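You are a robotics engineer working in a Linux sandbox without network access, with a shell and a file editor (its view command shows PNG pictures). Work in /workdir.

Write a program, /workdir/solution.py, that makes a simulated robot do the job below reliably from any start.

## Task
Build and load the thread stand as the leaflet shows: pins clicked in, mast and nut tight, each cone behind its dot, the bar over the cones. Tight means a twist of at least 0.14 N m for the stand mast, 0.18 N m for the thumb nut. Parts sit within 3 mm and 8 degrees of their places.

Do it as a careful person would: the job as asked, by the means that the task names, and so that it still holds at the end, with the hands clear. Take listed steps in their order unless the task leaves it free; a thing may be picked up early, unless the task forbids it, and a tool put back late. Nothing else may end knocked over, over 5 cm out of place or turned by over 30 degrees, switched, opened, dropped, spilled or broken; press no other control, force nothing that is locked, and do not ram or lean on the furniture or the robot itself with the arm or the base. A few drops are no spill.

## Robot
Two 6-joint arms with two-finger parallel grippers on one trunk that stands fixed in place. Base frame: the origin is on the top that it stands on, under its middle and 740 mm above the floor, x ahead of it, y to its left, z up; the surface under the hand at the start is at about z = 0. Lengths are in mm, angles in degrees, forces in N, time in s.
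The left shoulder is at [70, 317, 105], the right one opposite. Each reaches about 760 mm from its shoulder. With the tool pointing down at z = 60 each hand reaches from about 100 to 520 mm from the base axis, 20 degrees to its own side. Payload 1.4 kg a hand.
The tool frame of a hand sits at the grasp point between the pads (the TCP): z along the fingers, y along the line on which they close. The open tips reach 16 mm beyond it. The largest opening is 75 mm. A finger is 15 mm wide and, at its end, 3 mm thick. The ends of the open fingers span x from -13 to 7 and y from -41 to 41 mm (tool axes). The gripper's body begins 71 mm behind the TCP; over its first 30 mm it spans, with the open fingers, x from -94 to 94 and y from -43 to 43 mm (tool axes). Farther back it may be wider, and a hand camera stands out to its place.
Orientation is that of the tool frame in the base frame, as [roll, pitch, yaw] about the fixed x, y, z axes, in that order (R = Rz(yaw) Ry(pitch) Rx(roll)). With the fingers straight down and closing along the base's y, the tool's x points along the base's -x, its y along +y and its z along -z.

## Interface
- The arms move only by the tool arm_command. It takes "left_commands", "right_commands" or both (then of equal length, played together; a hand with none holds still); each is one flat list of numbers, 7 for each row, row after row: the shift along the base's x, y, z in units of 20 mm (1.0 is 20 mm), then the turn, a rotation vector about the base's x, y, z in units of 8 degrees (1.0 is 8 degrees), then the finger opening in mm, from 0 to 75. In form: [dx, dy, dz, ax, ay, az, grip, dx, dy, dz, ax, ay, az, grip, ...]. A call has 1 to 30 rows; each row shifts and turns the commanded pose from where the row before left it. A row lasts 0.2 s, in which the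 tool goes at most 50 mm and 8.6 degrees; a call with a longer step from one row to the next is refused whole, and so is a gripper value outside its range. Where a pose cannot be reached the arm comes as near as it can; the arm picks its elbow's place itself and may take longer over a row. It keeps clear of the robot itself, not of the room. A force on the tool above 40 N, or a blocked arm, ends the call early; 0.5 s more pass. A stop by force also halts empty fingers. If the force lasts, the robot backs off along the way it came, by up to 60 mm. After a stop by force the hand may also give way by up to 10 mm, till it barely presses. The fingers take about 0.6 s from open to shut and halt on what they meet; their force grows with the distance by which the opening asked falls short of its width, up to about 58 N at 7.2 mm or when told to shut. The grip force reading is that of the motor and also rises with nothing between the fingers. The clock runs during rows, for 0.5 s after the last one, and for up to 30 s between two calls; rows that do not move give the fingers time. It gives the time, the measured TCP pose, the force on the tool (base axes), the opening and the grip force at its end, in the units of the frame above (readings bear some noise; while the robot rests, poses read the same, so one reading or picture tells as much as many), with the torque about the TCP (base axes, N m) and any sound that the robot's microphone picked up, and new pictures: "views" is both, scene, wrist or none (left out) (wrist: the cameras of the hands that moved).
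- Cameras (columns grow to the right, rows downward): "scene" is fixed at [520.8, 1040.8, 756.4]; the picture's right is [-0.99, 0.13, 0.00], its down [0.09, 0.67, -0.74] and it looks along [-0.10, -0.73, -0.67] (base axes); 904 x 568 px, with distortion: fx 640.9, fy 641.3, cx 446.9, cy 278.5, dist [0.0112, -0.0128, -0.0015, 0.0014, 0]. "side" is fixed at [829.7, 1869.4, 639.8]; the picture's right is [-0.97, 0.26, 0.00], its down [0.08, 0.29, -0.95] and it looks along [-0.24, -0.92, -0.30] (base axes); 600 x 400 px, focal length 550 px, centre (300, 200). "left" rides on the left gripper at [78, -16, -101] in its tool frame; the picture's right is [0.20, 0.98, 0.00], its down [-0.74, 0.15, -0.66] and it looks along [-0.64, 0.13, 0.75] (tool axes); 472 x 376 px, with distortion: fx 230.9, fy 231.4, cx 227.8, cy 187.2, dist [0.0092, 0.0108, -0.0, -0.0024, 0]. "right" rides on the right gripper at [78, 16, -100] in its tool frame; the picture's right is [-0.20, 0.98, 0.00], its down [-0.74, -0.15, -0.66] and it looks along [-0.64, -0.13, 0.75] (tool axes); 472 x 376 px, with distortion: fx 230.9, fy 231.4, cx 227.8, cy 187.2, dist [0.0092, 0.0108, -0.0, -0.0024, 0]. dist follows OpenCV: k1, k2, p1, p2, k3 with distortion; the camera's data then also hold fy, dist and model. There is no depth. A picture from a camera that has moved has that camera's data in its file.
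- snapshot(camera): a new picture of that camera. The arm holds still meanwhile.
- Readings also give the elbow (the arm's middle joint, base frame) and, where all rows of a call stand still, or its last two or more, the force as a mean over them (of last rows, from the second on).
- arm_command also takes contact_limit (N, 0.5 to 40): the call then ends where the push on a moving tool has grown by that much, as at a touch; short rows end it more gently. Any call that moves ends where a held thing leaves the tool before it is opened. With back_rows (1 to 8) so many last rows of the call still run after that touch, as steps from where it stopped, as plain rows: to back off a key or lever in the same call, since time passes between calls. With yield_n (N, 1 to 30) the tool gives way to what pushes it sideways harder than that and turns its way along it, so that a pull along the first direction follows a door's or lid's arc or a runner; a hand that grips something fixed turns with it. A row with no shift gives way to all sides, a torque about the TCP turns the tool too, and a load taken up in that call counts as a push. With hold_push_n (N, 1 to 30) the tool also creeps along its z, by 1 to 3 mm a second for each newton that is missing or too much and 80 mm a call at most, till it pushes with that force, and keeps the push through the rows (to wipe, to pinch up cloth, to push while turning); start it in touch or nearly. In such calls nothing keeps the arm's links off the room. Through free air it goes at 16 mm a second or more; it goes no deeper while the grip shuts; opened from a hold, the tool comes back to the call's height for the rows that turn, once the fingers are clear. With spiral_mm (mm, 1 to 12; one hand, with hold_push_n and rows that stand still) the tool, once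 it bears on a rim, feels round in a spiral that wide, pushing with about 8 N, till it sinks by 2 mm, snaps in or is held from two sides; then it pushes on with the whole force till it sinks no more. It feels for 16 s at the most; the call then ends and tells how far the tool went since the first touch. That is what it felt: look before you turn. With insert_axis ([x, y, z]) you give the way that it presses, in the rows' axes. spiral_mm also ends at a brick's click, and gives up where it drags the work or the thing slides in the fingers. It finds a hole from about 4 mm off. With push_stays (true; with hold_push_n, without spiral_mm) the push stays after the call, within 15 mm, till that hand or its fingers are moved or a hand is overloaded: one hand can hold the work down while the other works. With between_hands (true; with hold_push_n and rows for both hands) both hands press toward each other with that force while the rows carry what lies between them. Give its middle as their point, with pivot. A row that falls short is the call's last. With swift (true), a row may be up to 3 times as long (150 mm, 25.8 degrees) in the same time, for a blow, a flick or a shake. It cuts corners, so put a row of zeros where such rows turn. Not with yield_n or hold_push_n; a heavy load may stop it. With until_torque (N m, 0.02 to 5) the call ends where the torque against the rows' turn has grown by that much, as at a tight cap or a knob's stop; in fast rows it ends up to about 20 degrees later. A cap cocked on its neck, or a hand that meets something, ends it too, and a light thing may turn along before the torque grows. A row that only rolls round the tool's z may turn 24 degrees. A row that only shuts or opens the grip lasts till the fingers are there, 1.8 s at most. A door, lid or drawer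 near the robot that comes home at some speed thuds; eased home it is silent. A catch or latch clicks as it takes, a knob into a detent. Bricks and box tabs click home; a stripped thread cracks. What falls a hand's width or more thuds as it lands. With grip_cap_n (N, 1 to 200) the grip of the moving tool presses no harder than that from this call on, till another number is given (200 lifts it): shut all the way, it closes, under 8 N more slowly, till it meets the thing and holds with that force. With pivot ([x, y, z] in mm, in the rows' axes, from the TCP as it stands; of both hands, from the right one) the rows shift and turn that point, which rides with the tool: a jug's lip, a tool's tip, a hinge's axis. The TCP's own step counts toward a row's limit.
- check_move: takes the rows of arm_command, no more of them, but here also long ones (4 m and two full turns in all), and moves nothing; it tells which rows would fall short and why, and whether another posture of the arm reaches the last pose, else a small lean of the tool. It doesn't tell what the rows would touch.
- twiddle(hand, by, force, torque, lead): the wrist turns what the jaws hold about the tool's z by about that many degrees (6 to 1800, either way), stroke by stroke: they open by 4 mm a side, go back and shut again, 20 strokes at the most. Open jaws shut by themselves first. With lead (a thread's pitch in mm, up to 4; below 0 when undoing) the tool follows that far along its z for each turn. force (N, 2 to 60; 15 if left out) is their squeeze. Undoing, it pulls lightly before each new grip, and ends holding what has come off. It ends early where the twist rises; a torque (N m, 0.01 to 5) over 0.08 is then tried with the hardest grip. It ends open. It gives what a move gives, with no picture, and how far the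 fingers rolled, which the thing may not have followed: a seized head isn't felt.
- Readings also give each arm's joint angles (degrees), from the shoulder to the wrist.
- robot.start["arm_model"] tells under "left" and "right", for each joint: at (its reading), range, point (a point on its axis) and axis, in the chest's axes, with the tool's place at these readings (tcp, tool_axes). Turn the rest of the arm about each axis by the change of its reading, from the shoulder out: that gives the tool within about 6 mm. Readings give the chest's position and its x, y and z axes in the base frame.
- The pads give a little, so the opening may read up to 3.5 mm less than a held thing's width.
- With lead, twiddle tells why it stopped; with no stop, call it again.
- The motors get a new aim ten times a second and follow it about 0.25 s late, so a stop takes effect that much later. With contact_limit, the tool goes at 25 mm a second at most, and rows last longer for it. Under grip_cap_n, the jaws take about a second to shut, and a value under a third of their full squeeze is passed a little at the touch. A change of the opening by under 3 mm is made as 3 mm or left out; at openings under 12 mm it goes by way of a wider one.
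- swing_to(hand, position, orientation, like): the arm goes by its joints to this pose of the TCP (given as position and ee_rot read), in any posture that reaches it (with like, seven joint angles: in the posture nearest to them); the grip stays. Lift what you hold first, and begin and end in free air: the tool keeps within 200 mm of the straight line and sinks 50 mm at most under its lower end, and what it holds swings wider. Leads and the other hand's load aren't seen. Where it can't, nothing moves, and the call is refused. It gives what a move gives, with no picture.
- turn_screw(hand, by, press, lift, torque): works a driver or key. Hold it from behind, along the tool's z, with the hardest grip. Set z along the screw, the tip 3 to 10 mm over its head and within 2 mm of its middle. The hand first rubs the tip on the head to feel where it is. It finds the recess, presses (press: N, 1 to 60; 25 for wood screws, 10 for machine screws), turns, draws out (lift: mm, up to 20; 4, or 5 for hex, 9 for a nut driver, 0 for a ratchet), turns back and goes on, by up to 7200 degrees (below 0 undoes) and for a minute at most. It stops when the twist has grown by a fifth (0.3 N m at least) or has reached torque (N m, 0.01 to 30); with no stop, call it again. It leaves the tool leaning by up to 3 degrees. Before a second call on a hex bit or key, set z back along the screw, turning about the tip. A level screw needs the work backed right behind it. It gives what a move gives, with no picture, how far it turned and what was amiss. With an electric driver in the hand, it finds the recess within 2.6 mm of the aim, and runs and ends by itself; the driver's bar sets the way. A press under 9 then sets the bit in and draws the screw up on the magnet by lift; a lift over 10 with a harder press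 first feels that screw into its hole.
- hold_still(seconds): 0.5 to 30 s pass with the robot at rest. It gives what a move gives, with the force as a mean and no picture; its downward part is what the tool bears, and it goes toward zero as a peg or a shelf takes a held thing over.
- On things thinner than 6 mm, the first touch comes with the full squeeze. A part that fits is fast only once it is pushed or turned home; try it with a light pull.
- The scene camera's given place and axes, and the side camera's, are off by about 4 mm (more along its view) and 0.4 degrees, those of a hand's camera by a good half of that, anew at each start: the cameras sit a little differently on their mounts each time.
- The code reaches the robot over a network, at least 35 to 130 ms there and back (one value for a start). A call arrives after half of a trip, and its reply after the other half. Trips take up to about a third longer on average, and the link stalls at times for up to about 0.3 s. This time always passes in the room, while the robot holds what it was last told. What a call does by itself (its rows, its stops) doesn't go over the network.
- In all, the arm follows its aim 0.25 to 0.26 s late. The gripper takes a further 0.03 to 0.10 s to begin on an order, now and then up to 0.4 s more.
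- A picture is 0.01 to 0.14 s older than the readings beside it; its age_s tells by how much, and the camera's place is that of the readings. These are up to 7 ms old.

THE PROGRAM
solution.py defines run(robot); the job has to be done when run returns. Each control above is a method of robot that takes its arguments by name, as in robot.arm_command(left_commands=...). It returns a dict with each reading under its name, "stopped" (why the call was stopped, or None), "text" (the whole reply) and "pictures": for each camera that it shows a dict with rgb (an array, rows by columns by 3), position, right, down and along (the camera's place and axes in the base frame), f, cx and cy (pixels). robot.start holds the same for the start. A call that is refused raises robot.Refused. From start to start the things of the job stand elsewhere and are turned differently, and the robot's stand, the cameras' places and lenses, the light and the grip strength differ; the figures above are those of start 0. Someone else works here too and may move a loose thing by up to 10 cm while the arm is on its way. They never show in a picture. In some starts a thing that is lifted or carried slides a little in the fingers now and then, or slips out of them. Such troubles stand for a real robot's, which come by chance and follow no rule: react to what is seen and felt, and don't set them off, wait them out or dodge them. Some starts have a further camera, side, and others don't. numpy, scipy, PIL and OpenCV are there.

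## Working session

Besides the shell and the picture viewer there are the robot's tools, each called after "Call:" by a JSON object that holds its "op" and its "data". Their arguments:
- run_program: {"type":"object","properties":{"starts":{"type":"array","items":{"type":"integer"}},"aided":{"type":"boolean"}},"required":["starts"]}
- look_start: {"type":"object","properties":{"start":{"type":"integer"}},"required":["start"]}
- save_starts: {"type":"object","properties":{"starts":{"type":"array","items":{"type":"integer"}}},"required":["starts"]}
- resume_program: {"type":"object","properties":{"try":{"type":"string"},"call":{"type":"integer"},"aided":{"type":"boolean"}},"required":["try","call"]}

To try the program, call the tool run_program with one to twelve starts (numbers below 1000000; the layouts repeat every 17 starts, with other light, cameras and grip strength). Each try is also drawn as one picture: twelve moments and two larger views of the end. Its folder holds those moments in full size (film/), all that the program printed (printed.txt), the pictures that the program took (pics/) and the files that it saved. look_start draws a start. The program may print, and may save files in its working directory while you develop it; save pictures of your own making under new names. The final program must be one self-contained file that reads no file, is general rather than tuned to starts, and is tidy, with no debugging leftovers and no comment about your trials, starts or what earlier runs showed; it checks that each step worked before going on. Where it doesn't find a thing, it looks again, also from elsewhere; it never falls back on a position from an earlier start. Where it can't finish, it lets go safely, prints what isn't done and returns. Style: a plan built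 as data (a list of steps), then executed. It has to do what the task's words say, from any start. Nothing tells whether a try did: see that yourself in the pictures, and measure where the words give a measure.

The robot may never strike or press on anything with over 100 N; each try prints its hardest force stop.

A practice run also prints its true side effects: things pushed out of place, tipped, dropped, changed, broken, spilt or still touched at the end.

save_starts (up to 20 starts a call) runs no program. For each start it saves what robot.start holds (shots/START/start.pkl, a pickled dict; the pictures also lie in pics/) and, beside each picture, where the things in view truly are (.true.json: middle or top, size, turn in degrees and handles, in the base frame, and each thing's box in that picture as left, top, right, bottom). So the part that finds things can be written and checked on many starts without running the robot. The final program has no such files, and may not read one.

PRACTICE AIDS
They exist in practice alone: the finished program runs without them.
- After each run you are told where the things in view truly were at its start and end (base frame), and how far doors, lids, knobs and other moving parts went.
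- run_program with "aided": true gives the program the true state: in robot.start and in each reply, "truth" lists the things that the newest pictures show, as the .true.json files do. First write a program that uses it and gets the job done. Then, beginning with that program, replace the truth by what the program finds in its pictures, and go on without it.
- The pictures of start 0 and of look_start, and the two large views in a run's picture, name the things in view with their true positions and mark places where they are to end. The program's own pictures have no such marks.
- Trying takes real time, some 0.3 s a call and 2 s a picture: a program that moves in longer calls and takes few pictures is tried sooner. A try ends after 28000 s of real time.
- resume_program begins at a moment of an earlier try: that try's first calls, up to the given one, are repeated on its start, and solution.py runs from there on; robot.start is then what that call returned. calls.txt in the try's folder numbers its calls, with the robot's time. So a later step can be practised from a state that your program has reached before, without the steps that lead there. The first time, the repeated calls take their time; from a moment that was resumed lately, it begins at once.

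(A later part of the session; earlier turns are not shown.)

View /workdir/tmp/m.png

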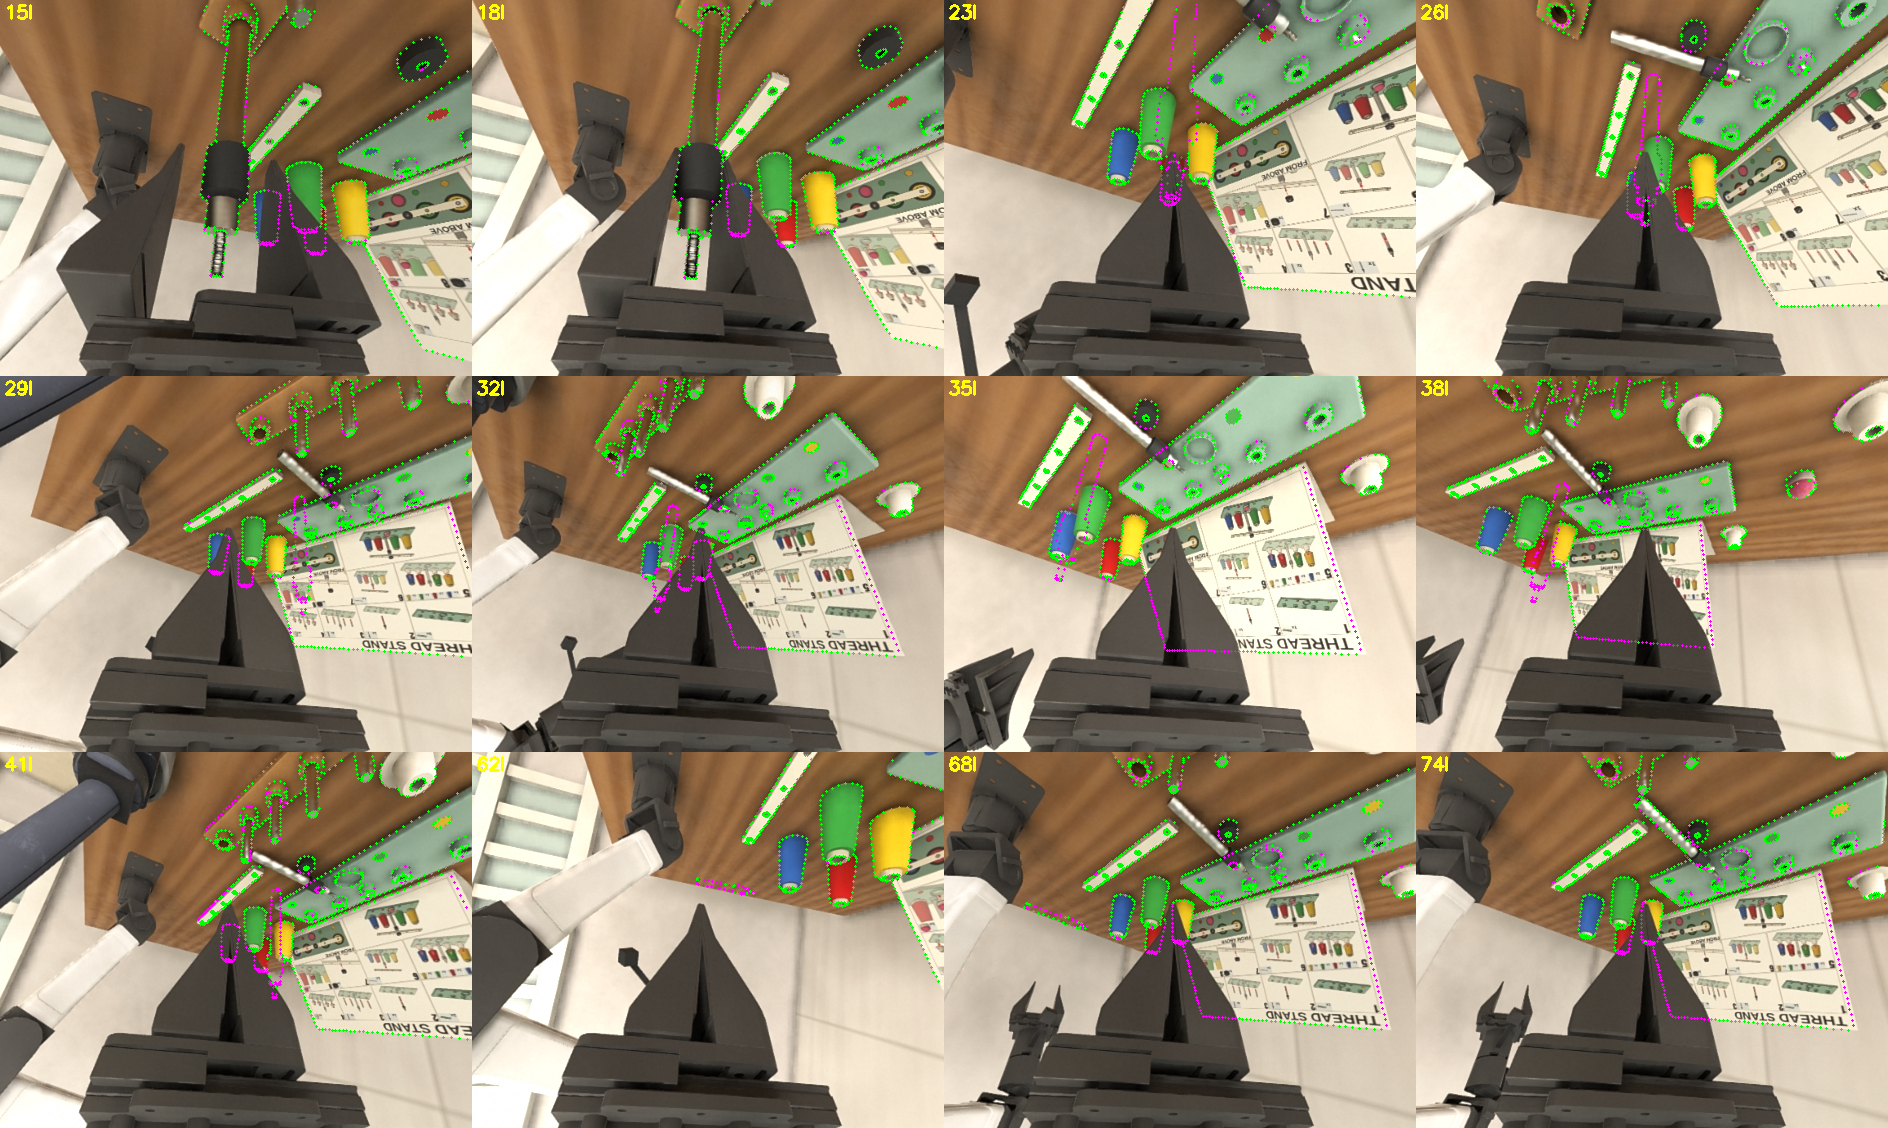

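```bash
cd /workdir && cat dev/src/50_world.py
```

```text
# ---------------------------------------------------------------- the robot and its surroundings

LOOSE = [("holder", None)] * 4 + [("cone", c) for c in THREAD_COLOURS] \
    + [("bar", None), ("nut", None), ("cushion", None)]
IN_RACK = [("mast", pose((0, RACK_MAST, RACK_FLOOR)), spread(0.6, 0.1, 0.7))] \
    + [("pin", pose((0, y, RACK_FLOOR)), spread(0.5, 0.1, 1)) for y in RACK_PINS]
LEAFLET_ON_EASEL = pose((-55, 0, 136), rot((0, -60 * DEG, 0)))
SLIDES = (0, 6, 12, 18, 24)  # how far down a thing may have slid in the fingers


class Arm:
    """An arm's read joint angles (q), those it was told (aim), and where its tool truly is."""

    def __init__(self, belief, side, start):
        self.side, self.held, self.grip, self.parked = side, None, OPEN, False
        self.spin = 0.0  # from which side of the held thing the hand reaches
        self.pinch = 0.0  # how far above its foot the held thing was taken
        self.refuge = None  # the pose in free air from which the hand went to its work
        self.shunned = np.zeros((0, 6))  # postures in which the robot would go no farther
        self.joints = Joints(belief, side)
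        self.read(start)
        self.tool = Frame(belief, self.joints, pose(), spread(1, 1, 0.3, 0.3))
        mount = inv(self.joints.pose()) @ camera_pose(start["pictures"][side])
        self.camera = Frame(belief, self.tool, mount, spread(2, 3.5, 0.25, 0.25))
        self.aim = self.q.copy()
        self.lag, self.way, self.doubt = FRICTION_LAG.copy(), np.zeros(6), 1.0

    def angles_in(self, reply):
        R = Rotation.from_euler("xyz", reply[f"{self.side}_ee_rot"], degrees=True).as_matrix()
        q = inverse(self.side, pose(reply[f"{self.side}_position"], R))[0]
        coarse = np.delete(reply[f"{self.side}_joint angles"], 2)
        return q if np.abs(q - coarse).max() < 1.5 else coarse

    def read(self, reply):
        self.q, self.gap = self.angles_in(reply), reply[f"{self.side}_finger_gap"]
        self.force = np.array(reply[f"{self.side}_force"])
        self.torque = np.array(reply[f"{self.side}_torque"])
        self.joints.update(self.q)

    def angles_for(self, T):
        """The readings at which the tool truly is at these poses."""
        T = inv(self.joints.base.value) @ T @ inv(self.tool.value)
        return inverse(self.side, T) - self.joints.error()

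    def tool_at(self, q):
        T = forward(self.side, q + self.joints.error())[0]
        return self.joints.base.value @ T @ self.tool.value

    def give(self, q, push):
        """How far the joints give way when the TCP presses down with a force."""
        T, points, axes = (a[0] for a in forward(self.side, q + self.joints.error()))
        return push * np.cross(T[:3, 3] - points, axes)[:, 2] / 1000 / STIFFNESS

    def learn(self, miss, way, moved):
        """Adapt to the sag and friction that made the joints miss their goal; the more so, the
        farther they have moved."""
        self.doubt += 0.06 + min(moved / 25, 1)
        self.doubt /= self.doubt + 1
        self.aim = self.aim - self.doubt * miss * np.abs(way)
        self.lag = np.clip(self.lag + 0.07 * miss * way, 0.6 * FRICTION_LAG, 1.8 * FRICTION_LAG)

    def balls_at(self, q, hand):
        """The given balls of the hand followed by those of the links, for rows of readings."""
        T, points, axes = forward(self.side, q + self.joints.error())
        T = self.joints.base.value @ T @ self.tool.value
        points += (carry(self.joints.base.value, points) - points) * np.c_[[0, 0, 0.5, 1, 1, 1]]
        centres = hand[:, :3] @ T[:, :3, :3].transpose(0, 2, 1) + T[:, None, :3, 3]
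        radii = np.broadcast_to(hand[:, 3:], (len(T), len(hand), 1))
        return np.concatenate([np.dstack([centres, radii]), link_balls(points, axes, self.side)], 1)

    def balls(self):
        return np.vstack([self.balls_at(self.q, hand_balls(self.side, self.gap))[0],
                          foot_balls(self.side)])

    def sweep(self, goal):
        """Points of the arm on the straight way to a posture."""
        balls = self.balls_at(np.linspace(self.q, goal, 4), hand_balls(self.side, OPEN)[::-6])
        return balls[..., :3].reshape(-1, 3)

    def distance(self, q, other):
        """How near to the other arm this one is in a posture."""
        mine, theirs = self.balls_at(q, hand_balls(self.side, OPEN))[0], other.balls()
        return (cdist(mine[:, :3], theirs[:, :3]) - mine[:, 3:] - theirs[:, 3]).min()

    def slide(self):
        """How far the held thing has slid down in the fingers."""
        return inv(self.held.value)[2, 3] - self.pinch


class World:
    """Keeps track of the robot and the things from readings and pictures."""

    def __init__(self, robot):
        self.robot, self.belief, self.sounds, start = robot, Belief(), "", robot.start
        self.arms = {side: Arm(self.belief, side, start) for side in SIGN}
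        self.table = Frame(self.belief, None, pose(), spread(12, yaw=0.6))
        self.scene = Frame(self.belief, self.table, camera_pose(start["pictures"]["scene"]),
                           spread(4, 7, 0.4, 0.4))
        self.gains = {name: np.ones(3) for name in start["pictures"]}
        self.things, self.plate, self.rack, self.dots, self.lost = [], None, None, None, None
        for side, arm in self.arms.items():
            view = self.view(side, start["pictures"][side])
            fit(self.belief, view, [Fingers(arm.tool, arm.gap)], [])

    def call(self, control, **arguments):
        try:
            reply = getattr(self.robot, control)(**arguments)
        except self.robot.Refused as refusal:
            raise Trouble(f"the robot refused a call ({refusal})") from refusal
        self.sounds += str(reply.get("heard", ""))
        if "left_position" in reply:
            for arm in self.arms.values():
                arm.read(reply)
        return reply

    def other(self, arm):
        return self.arms["left" if arm.side == "right" else "right"]

    def all(self, kind, colour=None):
        return [t for t in self.things if t.kind == kind and t.colour == colour]

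    def add(self, kind, parent, value, sigma, colour=None):
        self.things.append(Thing(self.belief, kind, parent, value, sigma, colour))
        return self.things[-1]

    def view(self, name, picture):
        arm = self.arms.get(name)
        balls = np.vstack([POLE_BALLS] + [a.balls() for a in self.arms.values() if a is not arm])
        view = View(picture, arm.camera if arm else self.scene, balls)
        if arm:
            view.covered = view.silhouette(carry(arm.tool.pose(), piece)
                                           for piece in hand_outlines(name, arm.gap))
        self.gains[name] = view.balance(self.gains[name])
        return view

    def look(self, name):
        """Take a picture and learn from it; view.support tells how well each thing fitted."""
        view = self.view(name, self.call("snapshot", camera=name)["pictures"][name])
        arm = self.arms.get(name)
        if arm and arm.held:
            self.follow_slide(view, arm)
        for thing in self.things:
            if thing.parent is self.table:
                self.belief.loosen(thing.index, spread(0.1, yaw=0.03))
        group = [t for t in self.things if t.plainness and t is not self.lost and t not in view.support]
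        count, share = overall(self.match(view, group, 0.4))
        if arm:
            if count >= 80 and share < 0.4:
                self.reconsider(view, group, arm.joints, 3 * np.tile(Joints.PLAY, 2), 0.2)
            view.camera = Fixed(self.table, view.pose())
        if not any(t.parent is self.plate and t.kind == "holder" for t in self.things):
            self.vet_leaflet(view)
        note("look", name, view)  # DBG
        return view

    def vet_leaflet(self, view):
        """Stop using the leaflet as a landmark if a clear view of it does not bear its place out."""
        for leaflet in self.all("leaflet"):
            count, share = view.support.get(leaflet, (0, 0))
            if count >= 40 and share < 0.5:
                leaflet.plainness = 0

    def follow_slide(self, view, arm):
        """Fit the held thing as it is believed to sit in the hand, and as it would after a slide."""
        thing, saved = arm.held, self.belief.save()
        before = thing.value  # DBG
        (count, share), = self.match(view, [thing], 0.4)
        first = share  # DBG
        best, merit, points = self.belief.save(), max(share, 0.5), count * share + 2.5
        ways = (spread(z=3), 0.06), (spread(2, 3, 3, 3 * bool(thing.shape.slabs)), 0.14)
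        for (sigma, handicap), slide in itertools.product(ways, SLIDES):
            if merit + handicap < 1:
                self.belief.restore(saved)
                thing.value = thing.value @ pose((arm.slide() - slide) * UP)
                self.belief.loosen(thing.index, sigma)
                self.centre_in_hand(arm)
                (count, share), = fit(self.belief, view, [thing], self.things)
                if share - handicap > merit and count * share > points and arm.slide() > -4:
                    best, merit, view.support[thing] = self.belief.save(), share - handicap, (count, share)
        self.belief.restore(best)
        if view.support[thing][1] != first: note("SLID", thing.name, first, view.support[thing][1], arm.slide(), inv(before) @ thing.value)  # DBG

    def reconsider(self, view, group, frame, sigma, gain):
        """Take a frame to have shifted if a group of things then suits a view clearly better."""
        saved, (count, share) = self.belief.save(), overall([view.support[t] for t in group])
        needed, points = max(share + gain, 0.62), count * share + 2.5
        self.belief.loosen(frame.index, sigma)
        support = fit(self.belief, view, group, self.things, needed)
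        count, share = overall(support)
        if share >= needed and count * share > points:
            note("RECONSIDERED", type(frame).__name__, needed, share)  # DBG
            view.support.update(zip(group, support))
        else:
            self.belief.restore(saved)

    def centre_in_hand(self, arm):
        """Learn that the pads hold the thing midway between them and square to them."""
        thing = arm.held
        pinch = carry(inv(thing.value), (0, 0, 0))
        points = [(0, 0, pinch[2] - 40), (0, 0, pinch[2] + 40)]
        if thing.shape.slabs:
            points += [(0, 40, pinch[2])]
        across = thing.value[1, :3]
        slopes = np.zeros((len(points), len(self.belief.cov)))
        slopes[:, thing.index] = [np.r_[across, np.cross(p, across)] for p in points]
        self.belief.observe(slopes, -carry(thing.value, points)[:, 1], 0.4)

    def match(self, view, group, needed, leeway=1000.0):
        support = fit(self.belief, view, group, self.things, needed, leeway) if group else []
        view.support.update(zip(group, support))
        return support

    def trial(self, views, group, needed=0.55, leeway=10.0):
        """Fit a group to views; returns its number of visible outline points and the share of
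        them that lie on edges, both counted over the views that show it best."""
        ranked = sorted(views, key=lambda view: -len(Edges(view, group, self.things)))[:3]
        for view in ranked:
            self.match(view, group, needed, leeway)
        return overall([s for view in ranked for s in Edges(view, group, self.things).support()])

    def best_of(self, views, group, poses, needed=0.62, enough=0.85):
        """Move the first of a group to that one of the poses from which the group fits best."""
        best, kept, saved = needed, None, self.belief.save()
        for T in poses:
            group[0].put(self.table, inv(self.table.pose()) @ T,
                         spread(40, 0.1, 0.03, 8 if lying(T) else 4 * bool(group[0].shape.slabs)))
            count, share = self.trial(views, group, leeway=20 if lying(T) else 10)
            if count >= 25 and share > best:
                best, kept = share, self.belief.save()
            self.belief.restore(saved)
            if best > enough:
                break
        if kept:
            self.belief.restore(kept)
        return kept is not None

    def vacant(self, T, group):
        """Whether a thing could stand at T without cutting into others or the robot's feet."""
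        point = carry(T, [(0, 0, 4)])
        feet = np.vstack([POLE_BALLS[:1], *(foot_balls(side)[:1] for side in SIGN)])
        return (norm(feet[:, :2] - point[:, :2]) > 60).all() and all(
            other.shape.distance(carry(inv(other.pose()), point))[0] > 8
            for other in self.things if other not in group)

    def locate(self, views, thing, within=np.inf):
        """Look for a thing on the table; it keeps its old place if it is not found. One that is
        sought within some distance of that place may have fallen over."""
        group = [thing] + [t for t in self.things if t.rides_on(thing)]
        if thing.kind == "rack":
            known = [thing.pose()] if thing is self.rack else []
            return self.best_of(views, group, known + Search(views, []).racks(), 0.5, 0.65)
        search = Search(views, [t for t in self.things if t not in group])

        def places(kind, count, yaws=(0,)):
            free = [T for T in search.places(kind, thing.colour)
                    if self.vacant(T, group) and norm(T[:2, 3] - thing.at()[:2]) < within]
            return [T @ pose(yaw=yaw) for T in free[:count] for yaw in yaws]

        if thing.kind == "plate":
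            return self.best_of(views, group, places("plate", 2, (0, 180)), 0.65, 1)
        if thing.kind in FALLEN and within < np.inf:
            fallen = [T @ FALLEN[thing.kind] for T in places(f"fallen {thing.kind}", 3, (0, 180))]
            return self.best_of(views, group, places(thing.kind, 3) + fallen, enough=1)
        return self.best_of(views, group, places(thing.kind, 5))

    def discover(self, views, kind, colour=None, riders=()):
        """Add a thing, with those that ride on it, if the views show one."""
        count = len(self.things)
        thing = self.add(kind, self.table, pose((0, 0, -500)), spread(), colour)
        for rider, value, sigma in riders:
            self.add(rider, thing, value, sigma)
        if self.locate(views, thing):
            return thing
        while len(self.things) > count:
            gone = self.things.pop()
            for view in views:
                view.support.pop(gone, None)
            self.belief.drop_last()
        return None
```

```bash
cd /workdir && for d in $(ls -d runs/0{1,2}*_start* | sort -V); do if [ -f $d/notes.txt ] && grep -q "slipped out" $d/notes.txt; then echo "== $d"; grep -B3 "TROUBLE.*slipped out" $d/notes.txt | grep -v " look " | cut -c1-110 | head -8; grep -A60 "TROUBLE.*slipped out" $d/notes.txt | grep -m2 -e FOUND -e "nowhere" | cut -c1-120; fi; done
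```

```text
== runs/020_start5
#488 t697 inhand P[-0.05 6.82 17.98][106.80 107.26 -34.27] 21.20 159/1.00
#489 t701   REPLY arm_command stopped in row 9 (right hand): the held thing left the tool; the commanded pose 
#489 t701 TROUBLE the bar has slipped out of the fingers
--
#521 t742   settle [1.23 -0.05 0.57] 0.27
#522 t744 closed bar 21.20 P[-1.25 -8.14 18.76][-107.32 107.42 34.25]
#523 t745   REPLY arm_command stopped in row 5 (right hand): the held thing left the tool; the commanded pose 
#523 t745 TROUBLE the bar has slipped out of the fingers
#493 t703 FOUND bar 0 P[327.56 -263.12 0.01][-0.00 -0.00 33.73]
#527 t747 FOUND bar 0 P[200.30 -95.58 -0.03][0.01 -0.00 10.54]
== runs/020_start8
#439 t592 inhand P[0.25 0.03 78.76][26.53 148.63 -7.39] 44.50 108/0.92
#440 t596   REPLY arm_command stopped in row 11 (right hand): the held thing left the tool; the commanded pose
#440 t596 TROUBLE the red cone has slipped out of the fingers
#458 t620 TROUBLE the red cone is nowhere to be found
#476 t644 TROUBLE the red cone is nowhere to be found
== runs/020_start9
#411 t625   settle [0.35 -0.00 0.93] 0.33
#412 t628 closed red cone 44.90 P[-0.16 -0.25 81.18][26.41 147.90 -7.51]
#413 t629   REPLY arm_command stopped in row 4 (right hand): the held thing left the tool; the commanded pose 
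#413 t629 TROUBLE the red cone has slipped out of the fingers
#418 t633 FOUND red cone 0 P[540.01 -492.20 0.04][-0.00 0.00 -0.08]
== runs/020_start13
#527 t773   settle [1.30 0.45 -0.11] 0.37
#528 t774 closed bar 21.20 P[1.24 8.46 20.08][106.92 107.50 -34.12]
#529 t776   REPLY arm_command stopped in row 5 (right hand): the held thing left the tool; the commanded pose 
#529 t776 TROUBLE the bar has slipped out of the fingers
#533 t778 FOUND bar 0 P[214.75 -35.45 -0.02][-0.00 0.00 -1.33]
== runs/023_start0
#18 t35 inhand P[-0.42 0.96 81.39][81.07 140.21 -14.23] 44.20 101/0.90
#23 t53 DROPPED green cone [193.95 -240.23 28.11]
#23 t53 TROUBLE the green cone has slipped out of the fingers
--
#62 t116 inhand P[-0.21 0.37 81.33][80.40 140.53 -13.43] 44.20 100/0.92
#66 t128 DROPPED red cone [355.64 -189.14 21.88]
#66 t128 TROUBLE the red cone has slipped out of the fingers
--
#27 t55 FOUND green cone 0 P[202.94 -214.46 28.20][-50.94 84.10 47.08]
#52 t103 FOUND red cone 0 P[266.61 -92.08 0.05][0.00 -0.00 0.04]
== runs/023_start8
#18 t30 inhand P[-0.81 -0.10 80.94][-12.20 144.71 4.23] 44.50 112/0.91
#22 t45 DROPPED green cone [203.22 266.48 18.67]
#22 t45 TROUBLE the green cone has slipped out of the fingers
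--
#54 t104 inhand P[-1.25 -0.02 81.33][13.66 154.53 -3.19] 44.80 102/0.92
#58 t113 DROPPED red cone [471.96 -400.56 27.68]
#58 t113 TROUBLE the red cone has slipped out of the fingers
--
#26 t48 FOUND green cone 0 P[241.83 250.67 28.20][73.76 71.81 -68.18]
#77 t160 TROUBLE the red cone is nowhere to be found
== runs/023_start14
#19 t34 inhand P[-0.03 0.11 78.96][41.08 155.34 -7.53] 44.80 98/0.90
#23 t47 DROPPED green cone [184.62 -161.31 23.55]
#23 t47 TROUBLE the green cone has slipped out of the fingers
--
#101 t260 inhand P[-1.00 0.87 80.28][55.30 151.27 -10.35] 44.20 96/0.92
#107 t286 DROPPED red cone [571.78 -23.43 20.64]
#107 t286 TROUBLE the red cone has slipped out of the fingers
--
#27 t49 FOUND green cone 0 P[212.47 -164.16 28.20][7.19 94.30 -6.64]
#125 t325 TROUBLE the red cone is nowhere to be found
== runs/023_start16
#18 t28 inhand P[-0.56 0.01 81.19][13.55 154.36 -3.06] 45.10 105/0.90
#22 t41 DROPPED green cone [349.87 -355.94 26.26]
#22 t41 TROUBLE the green cone has slipped out of the fingers
--
#55 t103 inhand P[-0.17 0.06 79.88][27.69 157.67 -5.19] 45.30 103/0.90
#59 t119 DROPPED red cone [271.01 -154.69 26.64]
#59 t119 TROUBLE the red cone has slipped out of the fingers
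--
#26 t43 FOUND green cone 0 P[343.41 -378.26 28.20][90.71 58.65 -83.85]
#62 t120 FOUND red cone 0 P[278.35 -128.30 28.20][-41.26 87.75 38.14]
== runs/024_start0
#18 t34 inhand P[0.12 0.24 80.34][80.83 140.47 -14.78] 44.40 101/0.90
#22 t46 DROPPED green cone [194.84 -237.63 24.64]
#22 t46 TROUBLE the green cone has slipped out of the fingers
--
#81 t136 inhand P[-0.29 0.63 80.73][81.02 140.47 -14.69] 45.60 101/0.91
#85 t148 DROPPED red cone [249.04 -160.74 21.08]
#85 t148 TROUBLE the red cone has slipped out of the fingers
--
#30 t58 FOUND green cone 1 P[203.92 -226.45 28.20][-44.90 86.48 41.51]
#90 t155 FOUND red cone 0 P[225.87 -171.82 28.21][125.19 14.42 -115.72]
== runs/024_start2
#19 t29 inhand P[-0.31 0.22 81.10][26.73 153.12 -5.35] 45.00 104/0.88
#23 t42 DROPPED green cone [191.80 -162.71 22.82]
#23 t42 TROUBLE the green cone has slipped out of the fingers
--
#77 t123 inhand P[-0.45 0.15 80.19][27.86 157.72 -4.93] 45.40 101/0.92
#81 t138 DROPPED red cone [189.88 -166.06 27.54]
#81 t138 TROUBLE the red cone has slipped out of the fingers
--
#28 t48 FOUND green cone 0 P[218.19 -171.59 28.20][8.12 94.24 -7.50]
#86 t145 FOUND red cone 0 P[191.18 -193.90 28.20][75.20 70.84 -69.51]
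== runs/024_start5
#20 t34 inhand P[0.71 -0.01 80.08][13.72 154.61 -3.69] 45.60 112/0.92
#25 t50 DROPPED green cone [177.85 214.89 26.14]
#25 t50 TROUBLE the green cone has slipped out of the fingers
--
#43 t76 inhand P[-0.70 0.30 79.98][28.03 157.82 -5.32] 44.40 104/0.90
#47 t87 DROPPED red cone [456.92 -374.86 24.56]
#47 t87 TROUBLE the red cone has slipped out of the fingers
--
#31 t58 FOUND green cone 0 P[178.52 205.90 0.04][-0.00 0.00 -0.02]
#53 t95 FOUND red cone 0 P[454.92 -375.36 0.00][0.00 0.00 -0.00]
== runs/024_start8
#18 t30 inhand P[-0.16 0.04 79.16][-12.32 144.50 4.18] 44.50 111/0.90
#22 t44 DROPPED green cone [198.83 272.50 25.70]
#22 t44 TROUBLE the green cone has slipped out of the fingers
--
#81 t135 inhand P[-0.62 -0.19 78.70][13.64 154.63 -3.26] 45.20 101/0.91
#86 t152 DROPPED red cone [192.60 261.84 21.04]
#86 t152 TROUBLE the red cone has slipped out of the fingers
--
#30 t55 FOUND green cone 1 P[130.58 247.56 28.20][70.89 73.67 -65.53]
#94 t163 FOUND red cone 1 P[129.31 249.65 28.20][73.52 71.97 -67.96]
== runs/024_start14
#18 t33 inhand P[-0.47 0.26 80.15][41.27 155.41 -7.14] 44.60 97/0.91
#23 t49 DROPPED green cone [169.98 -139.04 25.32]
#23 t49 TROUBLE the green cone has slipped out of the fingers
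--
#79 t145 inhand P[0.06 -0.27 82.14][54.63 150.29 -9.08] 44.00 98/0.86
#83 t159 DROPPED red cone [176.81 -170.22 27.37]
#83 t159 TROUBLE the red cone has slipped out of the fingers
--
#28 t56 FOUND green cone 0 P[162.22 -120.90 28.20][-90.53 58.81 83.69]
#88 t167 FOUND red cone 0 P[127.19 -202.61 28.21][68.78 74.97 -63.58]
== runs/024_start16
#18 t27 inhand P[-0.70 0.09 79.35][14.18 154.55 -3.51] 45.40 105/0.91
#22 t40 DROPPED green cone [349.62 -353.38 25.29]
#22 t40 TROUBLE the green cone has slipped out of the fingers
--
#77 t128 inhand P[-0.10 -0.05 81.22][27.32 157.87 -5.02] 45.10 100/0.92
#81 t144 DROPPED red cone [272.03 -151.33 27.49]
#81 t144 TROUBLE the red cone has slipped out of the fingers
--
#27 t47 FOUND green cone 0 P[339.56 -373.91 28.19][88.82 60.32 -82.10]
#85 t150 FOUND red cone 0 P[278.07 -123.86 28.20][-41.01 87.83 37.91]
== runs/026_start35
#488 t721   settle [-0.72 0.30 0.28] 0.37
#489 t723 closed blue cone 44.20 P[0.22 -0.97 80.90][42.34 154.90 -7.53]
#490 t725   REPLY arm_command stopped in row 4 (right hand): the held thing left the tool; the commanded pose 
#490 t725 TROUBLE the blue cone has slipped out of the fingers
--
#533 t780   settle [-0.36 0.24 -0.41] 0.51
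#534 t781 closed bar 21.20 P[-0.10 -7.73 20.05][-106.91 107.33 34.14]
#535 t783   REPLY arm_command stopped in row 5 (left hand): the held thing left the tool; the commanded pose i
#496 t733 FOUND blue cone 0 P[328.54 -436.71 0.02][0.00 -0.00 -0.05]
#540 t790 FOUND bar 0 P[188.39 -246.43 0.07][0.00 0.01 177.28]
== runs/026_start39
#281 t436   settle [-0.72 0.25 -1.00] 0.46
#282 t438 closed holder 30.20 P[0.61 0.15 27.36][-71.17 123.57 26.21]
#283 t441   REPLY arm_command stopped in row 4 (right hand): the held thing left the tool; the commanded pose 
#283 t441 TROUBLE the holder has slipped out of the fingers
--
#524 t734   settle [-0.16 -0.59 -0.22] 0.61
#525 t735 closed bar 21.10 P[-0.62 8.29 19.26][107.48 107.65 -34.72]
#526 t737   REPLY arm_command stopped in row 4 (right hand): the held thing left the tool; the commanded pose 
#288 t449 FOUND holder 0 P[446.82 231.98 -0.02][-0.00 -0.00 0.00]
#531 t743 FOUND bar 0 P[231.79 -325.08 -0.04][0.00 0.00 4.39]
== runs/026_start52
#535 t723 inhand P[0.08 8.48 19.22][107.01 107.22 -33.98] 21.30 163/1.00
#536 t725   REPLY arm_command stopped in row 6 (left hand): the held thing left the tool; the commanded pose i
#536 t725 TROUBLE the bar has slipped out of the fingers
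#541 t732 FOUND bar 0 P[215.32 -183.88 -0.01][0.00 -0.00 12.00]
== runs/027_start53
#453 t674 inhand P[0.46 -0.03 79.05][13.42 149.52 -3.33] 45.30 107/0.96
#454 t677   REPLY arm_command stopped in row 5 (right hand): the held thing left the tool; the commanded pose 
#454 t677 TROUBLE the yellow cone has slipped out of the fingers
#459 t684 FOUND yellow cone 0 P[472.17 -376.19 0.00][-0.00 0.00 -0.00]
== runs/028_start66
#15 t26   settle [-1.28 0.97 0.16] 0.31
#16 t28 closed mast 24.10 P[1.71 -1.06 133.95][-52.88 146.50 11.79]
#17 t30   REPLY arm_command stopped in row 4 (right hand): the held thing left the tool; the commanded pose is
#17 t30 TROUBLE the mast has slipped out of the fingers
#42 t64 TROUBLE the mast is nowhere to be found
#67 t98 TROUBLE the mast is nowhere to be found
== runs/028_start76
#18 t32 inhand P[-0.44 1.03 134.09][90.91 129.66 -19.55] 24.20 99/0.93
#19 t35   REPLY arm_command stopped in row 6 (left hand): the held thing left the tool; the commanded pose is 
#19 t35 TROUBLE the mast has slipped out of the fingers
#42 t68 FOUND mast 6 P[194.32 -644.01 8.00][-3.28 88.06 3.39]
#69 t110 FOUND mast 6 P[213.50 -65.88 8.00][-3.72 88.04 3.84]
```

```bash
cd /workdir && cat dev/src/40_vision.py
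```

```text
# ---------------------------------------------------------------- seeing

WOOD = np.array([128.0, 95.0, 65.0])
HUES = [("wood", 0.28, -0.35), ("wood", 0.19, -0.2), ("grey", 0, 0), ("grey", 0.07, -0.17),
        ("mint", -0.22, -0.06), ("yellow", 0.15, -1.2), ("green", -0.8, -0.7), ("red", 1.3, 0),
        ("blue", -0.5, 0.6), ("blue", -0.25, 0.4), ("pink", 0.65, 0.22)]
HAND_SHADOW = 165.0  # this near to a hand's camera, white things may look darker than their ground
TONES = ["wood", "grey", "white", "dark", "mint", "pink", *THREAD_COLOURS]


def camera_pose(picture):
    u, _, vt = np.linalg.svd(np.array([picture[k] for k in ("right", "down", "along")], float).T)
    return pose(picture["position"], u @ vt)


class View:
    """A picture, with the frame of its camera and what blocks its sight."""

    def __init__(self, picture, camera, balls):
        self.camera, self.balls = camera, balls
        self.focal = np.array([picture["f"], picture.get("fy", picture["f"])])
        self.centre = np.array([picture["cx"], picture["cy"]])
        self.lens = np.array(picture.get("dist", np.zeros(5)), float)
        self.image = cv2.GaussianBlur(picture["rgb"].astype(np.float32), (0, 0), 0.7)
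        self.size = np.array(self.image.shape[1::-1])
        self.covered = np.zeros(self.image.shape[:2], np.uint8)
        self.labels, self.maps, self.support = None, {}, {}

    def pose(self):
        return self.camera.pose()

    def pixels(self, local):
        depth = np.maximum(local[..., 2], 1.0)
        x, y = local[..., 0] / depth, local[..., 1] / depth
        r2 = np.minimum(x * x + y * y, 4)
        k1, k2, p1, p2, k3 = self.lens
        grow = 1 + r2 * (k1 + r2 * (k2 + r2 * k3)) + 2 * (p1 * y + p2 * x)
        return np.stack([x * grow + p2 * r2, y * grow + p1 * r2], -1) * self.focal + self.centre

    def project(self, points):
        return self.pixels(carry(inv(self.pose()), points))

    def silhouette(self, pieces):
        """The mask of the convex hulls of sets of points, with a rim."""
        mask, to_local = np.zeros(self.image.shape[:2], np.uint8), inv(self.pose())
        for piece in pieces:
            local = carry(to_local, piece)
            if (local[:, 2] > 1).any():
                corners = self.pixels(local).clip(-3000, 3000).round().astype(np.int32)
                cv2.fillConvexPoly(mask, cv2.convexHull(corners), 1)
        return cv2.dilate(mask, np.ones((7, 7), np.uint8))

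    def lookup(self, array, uv):
        u, v = np.moveaxis(np.clip(uv + 0.5, 0, self.size - 1).astype(int), -1, 0)
        return array[v, u]

    def inside(self, uv):
        return ((uv > 3) & (uv < self.size - 4)).all(-1)

    def behind_robot(self, points):
        eye = self.pose()[:3, 3]
        centres, rays = self.balls[:, :3] - eye, unit(points - eye)
        along = rays @ centres.T
        miss = (centres ** 2).sum(1) - along ** 2
        return ((miss < self.balls[:, 3] ** 2) & (along > 0)
                & (along < norm(points - eye)[:, None])).any(1)

    def hidden(self, things=()):
        """The mask of all that the robot and the given things hide."""
        mask = self.covered | self.silhouette(carry(thing.pose(), piece) for thing in things
                                              for piece in thing.shape.hulls)
        local = carry(inv(self.pose()), self.balls[:, :3])
        for uv, depth, radius in zip(self.pixels(local), local[:, 2], self.balls[:, 3]):
            if depth > 2 * radius:
                cv2.circle(mask, uv.clip(-4000, 4000).astype(int).tolist(),
                           int(self.focal[0] * (radius + 3) / depth), 1, -1)
        return mask

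    def shows(self, points):
        """Which points lie in the picture, well clear of the robot."""
        uv = self.project(points)
        return self.inside(uv) & (self.lookup(cv2.dilate(self.hidden(), np.ones((31, 31))), uv) == 0)

    def balance(self, gain):
        """Bring the table's wood to its usual colour; returns the gain, for views without wood."""
        x, y = np.meshgrid(np.arange(100, 620, 8.0), np.arange(-500, 500, 8.0))
        uv = self.project(np.c_[x.ravel(), y.ravel(), 0 * x.ravel()])
        r, g, b = colours = self.lookup(self.image, uv[self.inside(uv)]).T
        wood = (r > 1.14 * g) & (r < 1.8 * g) & (g > 1.14 * b) & (g < 2.2 * b)
        if wood.sum() > 150:
            gain = WOOD / np.median(colours[:, wood], 1)
        self.image *= gain.astype(np.float32)
        return gain

    def tones(self):
        """Each pixel's index in TONES."""
        if self.labels is None:
            r, g, b = np.moveaxis(np.log(self.image + 8), -1, 0)
            nearest = np.argmin([(r - g - x) ** 2 + (b - g - y) ** 2 for _, x, y in HUES], 0)
            self.labels = np.array([TONES.index(hue[0]) for hue in HUES], np.int8)[nearest]
            level, grey = self.image.max(2), self.labels == TONES.index("grey")
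            self.labels[grey & (level > 125)] = TONES.index("white")
            self.labels[grey & (level < 85) | (level < 35)] = TONES.index("dark")
        return self.labels

    def wood_edges(self):
        """How much of an edge there is at each pixel, away from the coloured and white things."""
        if "edges" not in self.maps:
            level = np.log(self.image.mean(2) + 8)
            slope = np.hypot(cv2.Sobel(level, -1, 1, 0), cv2.Sobel(level, -1, 0, 1))
            gaudy = ~np.isin(self.tones(), [TONES.index(t) for t in ("wood", "grey", "dark")])
            gaudy = cv2.morphologyEx(gaudy.astype(np.uint8), cv2.MORPH_OPEN, np.ones((4, 4)))
            slope[cv2.dilate(gaudy, np.ones((7, 7))) > 0] = 0.1
            self.maps["edges"] = cv2.GaussianBlur(slope.clip(0, 0.5), (0, 0), 1)
        return self.maps["edges"]


def strength(difference, contrast):
    """How well colour steps from outside to inside an edge agree with its tone."""
    signed = (difference * contrast).sum(-1)
    return np.where(contrast.any(-1), signed, norm(difference) * 0.8)


class Edges:
    """The outline points of a group of things that a view shows."""

    def __init__(self, view, group, others):
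        self.view, self.group = view, group
        eye = view.pose()[:3, 3]
        rows, owner = [], []
        for k, thing in enumerate(group):
            T = thing.pose()
            local_eye = carry(inv(T), eye)
            found = thing.outline(local_eye, 4 * max(norm(local_eye), 110) / view.focal[0])
            if thing.shape:
                near = found[:, :3] + 1.2 * unit(found[:, 6:9])
                far = near + 60 * unit(near - local_eye)
                found = found[(found[:, 12] == 0) | ~thing.shape.blocks(near, far)
                              | ~found[:, 9:12].any(1)]
            points = carry(T, found[:, :3])
            uv = view.project(points)
            keep = view.inside(uv) & ((points - eye) @ view.pose()[:3, 2] > 20)
            if thing.shape:
                keep &= (view.lookup(view.covered, uv) == 0) & ~view.behind_robot(points)
            rows.append(np.c_[found, points, found[:, 3:6] @ T[:3, :3].T,
                              found[:, 6:9] @ T[:3, :3].T][keep])
            owner += [k] * keep.sum()
        rows, owner = np.vstack(rows), np.array(owner, int)
        for thing in others:
            if len(rows):
                to_local = inv(thing.pose())
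                free = ~thing.shape.blocks(carry(to_local, rows[:, 13:16]), carry(to_local, eye))
                rows, owner = rows[free], owner[free]
        self.local, self.contrast, self.owner = rows[:, :3], rows[:, 9:12], owner
        self.on_rim = rows[:, 12] == 0
        points = rows[:, 13:16]
        self.contrast[(self.contrast > 0).all(1) & (norm(points - eye) < HAND_SHADOW)] = 0
        uv = view.project(points)
        self.normal = unit(view.project(points + 0.1 * rows[:, 16:19]) - uv)[:, ::-1] * [1, -1]
        outward = view.project(points + 0.1 * rows[:, 19:22]) - uv
        self.normal *= np.where((outward * self.normal).sum(1) < 0, -1, 1)[:, None]

    def __len__(self):
        return len(self.owner)

    def points(self):
        poses = np.array([thing.pose() for thing in self.group])[self.owner]
        return np.einsum("nij,nj->ni", poses[:, :3, :3], self.local) + poses[:, :3, 3]

    def slopes(self):
        """How each point's pixel moves with each error of the belief."""
        view, points = self.view, self.points()
        T = view.pose()
        local = carry(inv(T), points)
        by_point = (T[:3, :2].T - (local[:, :2] / local[:, 2:])[:, :, None] * T[:3, 2]) \
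            * (view.focal / local[:, 2:])[:, :, None]
        by_twist = np.concatenate([by_point, np.cross(points[:, None], by_point)], 2)
        own = view.camera.twists()
        out = np.zeros((len(self), 2, own.shape[1]))
        for k, thing in enumerate(self.group):
            out[self.owner == k] = by_twist[self.owner == k] @ (thing.twists() - own)
        return out

    def agreement(self, uv, width, pick=slice(None)):
        """The share of the points that lie on a fitting colour step, for trial sets of pixels."""
        step = width * self.normal[pick]
        difference = (self.view.lookup(self.view.image, uv - step)
                      - self.view.lookup(self.view.image, uv + step))
        return np.clip(strength(difference, self.contrast[pick]) / 45, -0.3, 1).mean(-1)

    def search(self, reach):
        """The picture's edge next to each point: its pixel, its offset and a weight."""
        uv = self.view.project(self.points())
        s = np.arange(-reach - 1, reach + 1.01, 0.5)
        line = (uv[:, None] + s[:, None] * self.normal[:, None]).astype(np.float32)
        colours = cv2.remap(self.view.image, line, None, cv2.INTER_CUBIC,
                            borderMode=cv2.BORDER_REPLICATE)
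        g = strength(colours[:, :-2] - colours[:, 2:], self.contrast[:, None])
        peak = (g[:, 1:-1] >= g[:, 2:]) & (g[:, 1:-1] > g[:, :-2]) & (g[:, 1:-1] > 2.5)
        merit = peak * np.sqrt(g[:, 1:-1].clip(0)) * np.exp(-(s[2:-2] / reach) ** 2)
        best, row = merit.argmax(1), np.arange(len(uv))
        a, b, c = (g[row, best + k] for k in range(3))
        offset = s[best + 2] + np.clip(0.25 * (a - c) / np.minimum(a - 2 * b + c, -1e-6), -0.3, 0.3)
        weight = np.clip(b / 12, 0, 1) * (merit.max(1) > 0)
        return uv + offset[:, None] * self.normal, offset, weight

    def support(self):
        """For each thing of the group: its number of points, and the share that lie on edges. The
        sides of a slab would fit anywhere along it, so its holes have to fit as well."""
        if not len(self):
            return [(0, 0.0)] * len(self.group)
        _, offset, weight = self.search(2)
        good = (np.abs(offset) < 1.1) & (weight > 0.3)
        out = []
        for k, thing in enumerate(self.group):
            own, holes = good[self.owner == k], good[(self.owner == k) & self.on_rim]
            share = own.sum() / max(len(own), 1)
            if len(holes) >= 20 and thing.shape and thing.shape.slabs:
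                share = min(share, holes.mean() * 1.5)
            out.append((len(own), share))
        return out


def overall(support):
    """The number of points and the share of them on edges, over several things."""
    count = sum(n for n, _ in support)
    return count, sum(n * share for n, share in support) / max(count, 1)


def rough_fit(edges, cov, limit):
    """Try the errors that move the outline most on a grid; returns the best, and the grid's step."""
    pick = slice(None, None, max(1, len(edges) // 200))
    slopes = edges.slopes()[pick]
    values, vectors = np.linalg.eigh(cov)
    root = vectors * np.sqrt(values.clip(0))
    across = np.einsum("nk,nkj->nj", edges.normal[pick], slopes) @ root
    values, vectors = np.linalg.eigh(across.T @ across / len(across))
    sizes, modes = np.sqrt(values[:-5:-1].clip(1e-9)), root @ vectors[:, :-5:-1]
    reach, step = np.minimum(3 * sizes, limit), 1.2
    while np.prod(2 * (reach / step).astype(int) + 1) > 4000:
        step *= 1.15
    grid = np.array(list(itertools.product(*(np.arange(-n, n + 1) for n in
                                             (reach / step).astype(int))))) * step / sizes
    uv = edges.view.project(edges.points()[pick]) + np.einsum("nkj,hj->hnk", slopes @ modes, grid)
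    merit = edges.agreement(uv, 0.6 + 0.8 * step, pick) - 0.008 * (grid ** 2).sum(1)
    return modes @ grid[merit.argmax()], step


def fit(belief, view, group, others, needed=0.5, leeway=1000.0):
    """Update the belief from the group's outline in a view, if enough of it lies on edges.
    The outline is sought within leeway mm. Returns each thing's number of visible outline points and
    the share of them on edges."""
    edges = Edges(view, group, others)
    if len(edges) < 15:
        return [(0, 0.0)] * len(group)
    saved, cov = belief.save(), belief.cov
    total, step = np.zeros(len(cov)), np.inf
    limit = leeway * view.focal[0] / np.median(norm(edges.points() - view.pose()[:3, 3]))
    for _ in range(3):
        if step > 2 and len(edges) >= 15:
            change, step = rough_fit(edges, cov, min(limit, 2.5 * step))
            belief.nudge(change)
            total += change
            edges = Edges(view, group, others)
    for k, reach in enumerate((5, 4, 3, 2.5, 2, 1.5)):
        if len(edges) < 15:
            belief.restore(saved)
            return [(0, 0.0)] * len(group)
        target, _, weight = edges.search(reach)
        H = np.einsum("nk,nkj->nj", edges.normal, edges.slopes())
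        miss = ((target - view.project(edges.points())) * edges.normal).sum(1)
        change = np.zeros(len(cov))
        for _ in range(3):
            weighted = H.T * weight / (1 + ((miss - H @ change) / (0.3 * reach)) ** 2)
            gain = cov @ np.linalg.inv(np.eye(len(cov)) + weighted @ H @ cov)
            change = gain @ (weighted @ (miss + H @ total)) - total
        belief.nudge(change)
        total += change
        if k in (1, 3):
            edges = Edges(view, group, others)
    support = edges.support()
    if overall(support)[1] < needed:
        belief.restore(saved)
    else:
        belief.cov = (gain + gain.T) / 2
    return support
```

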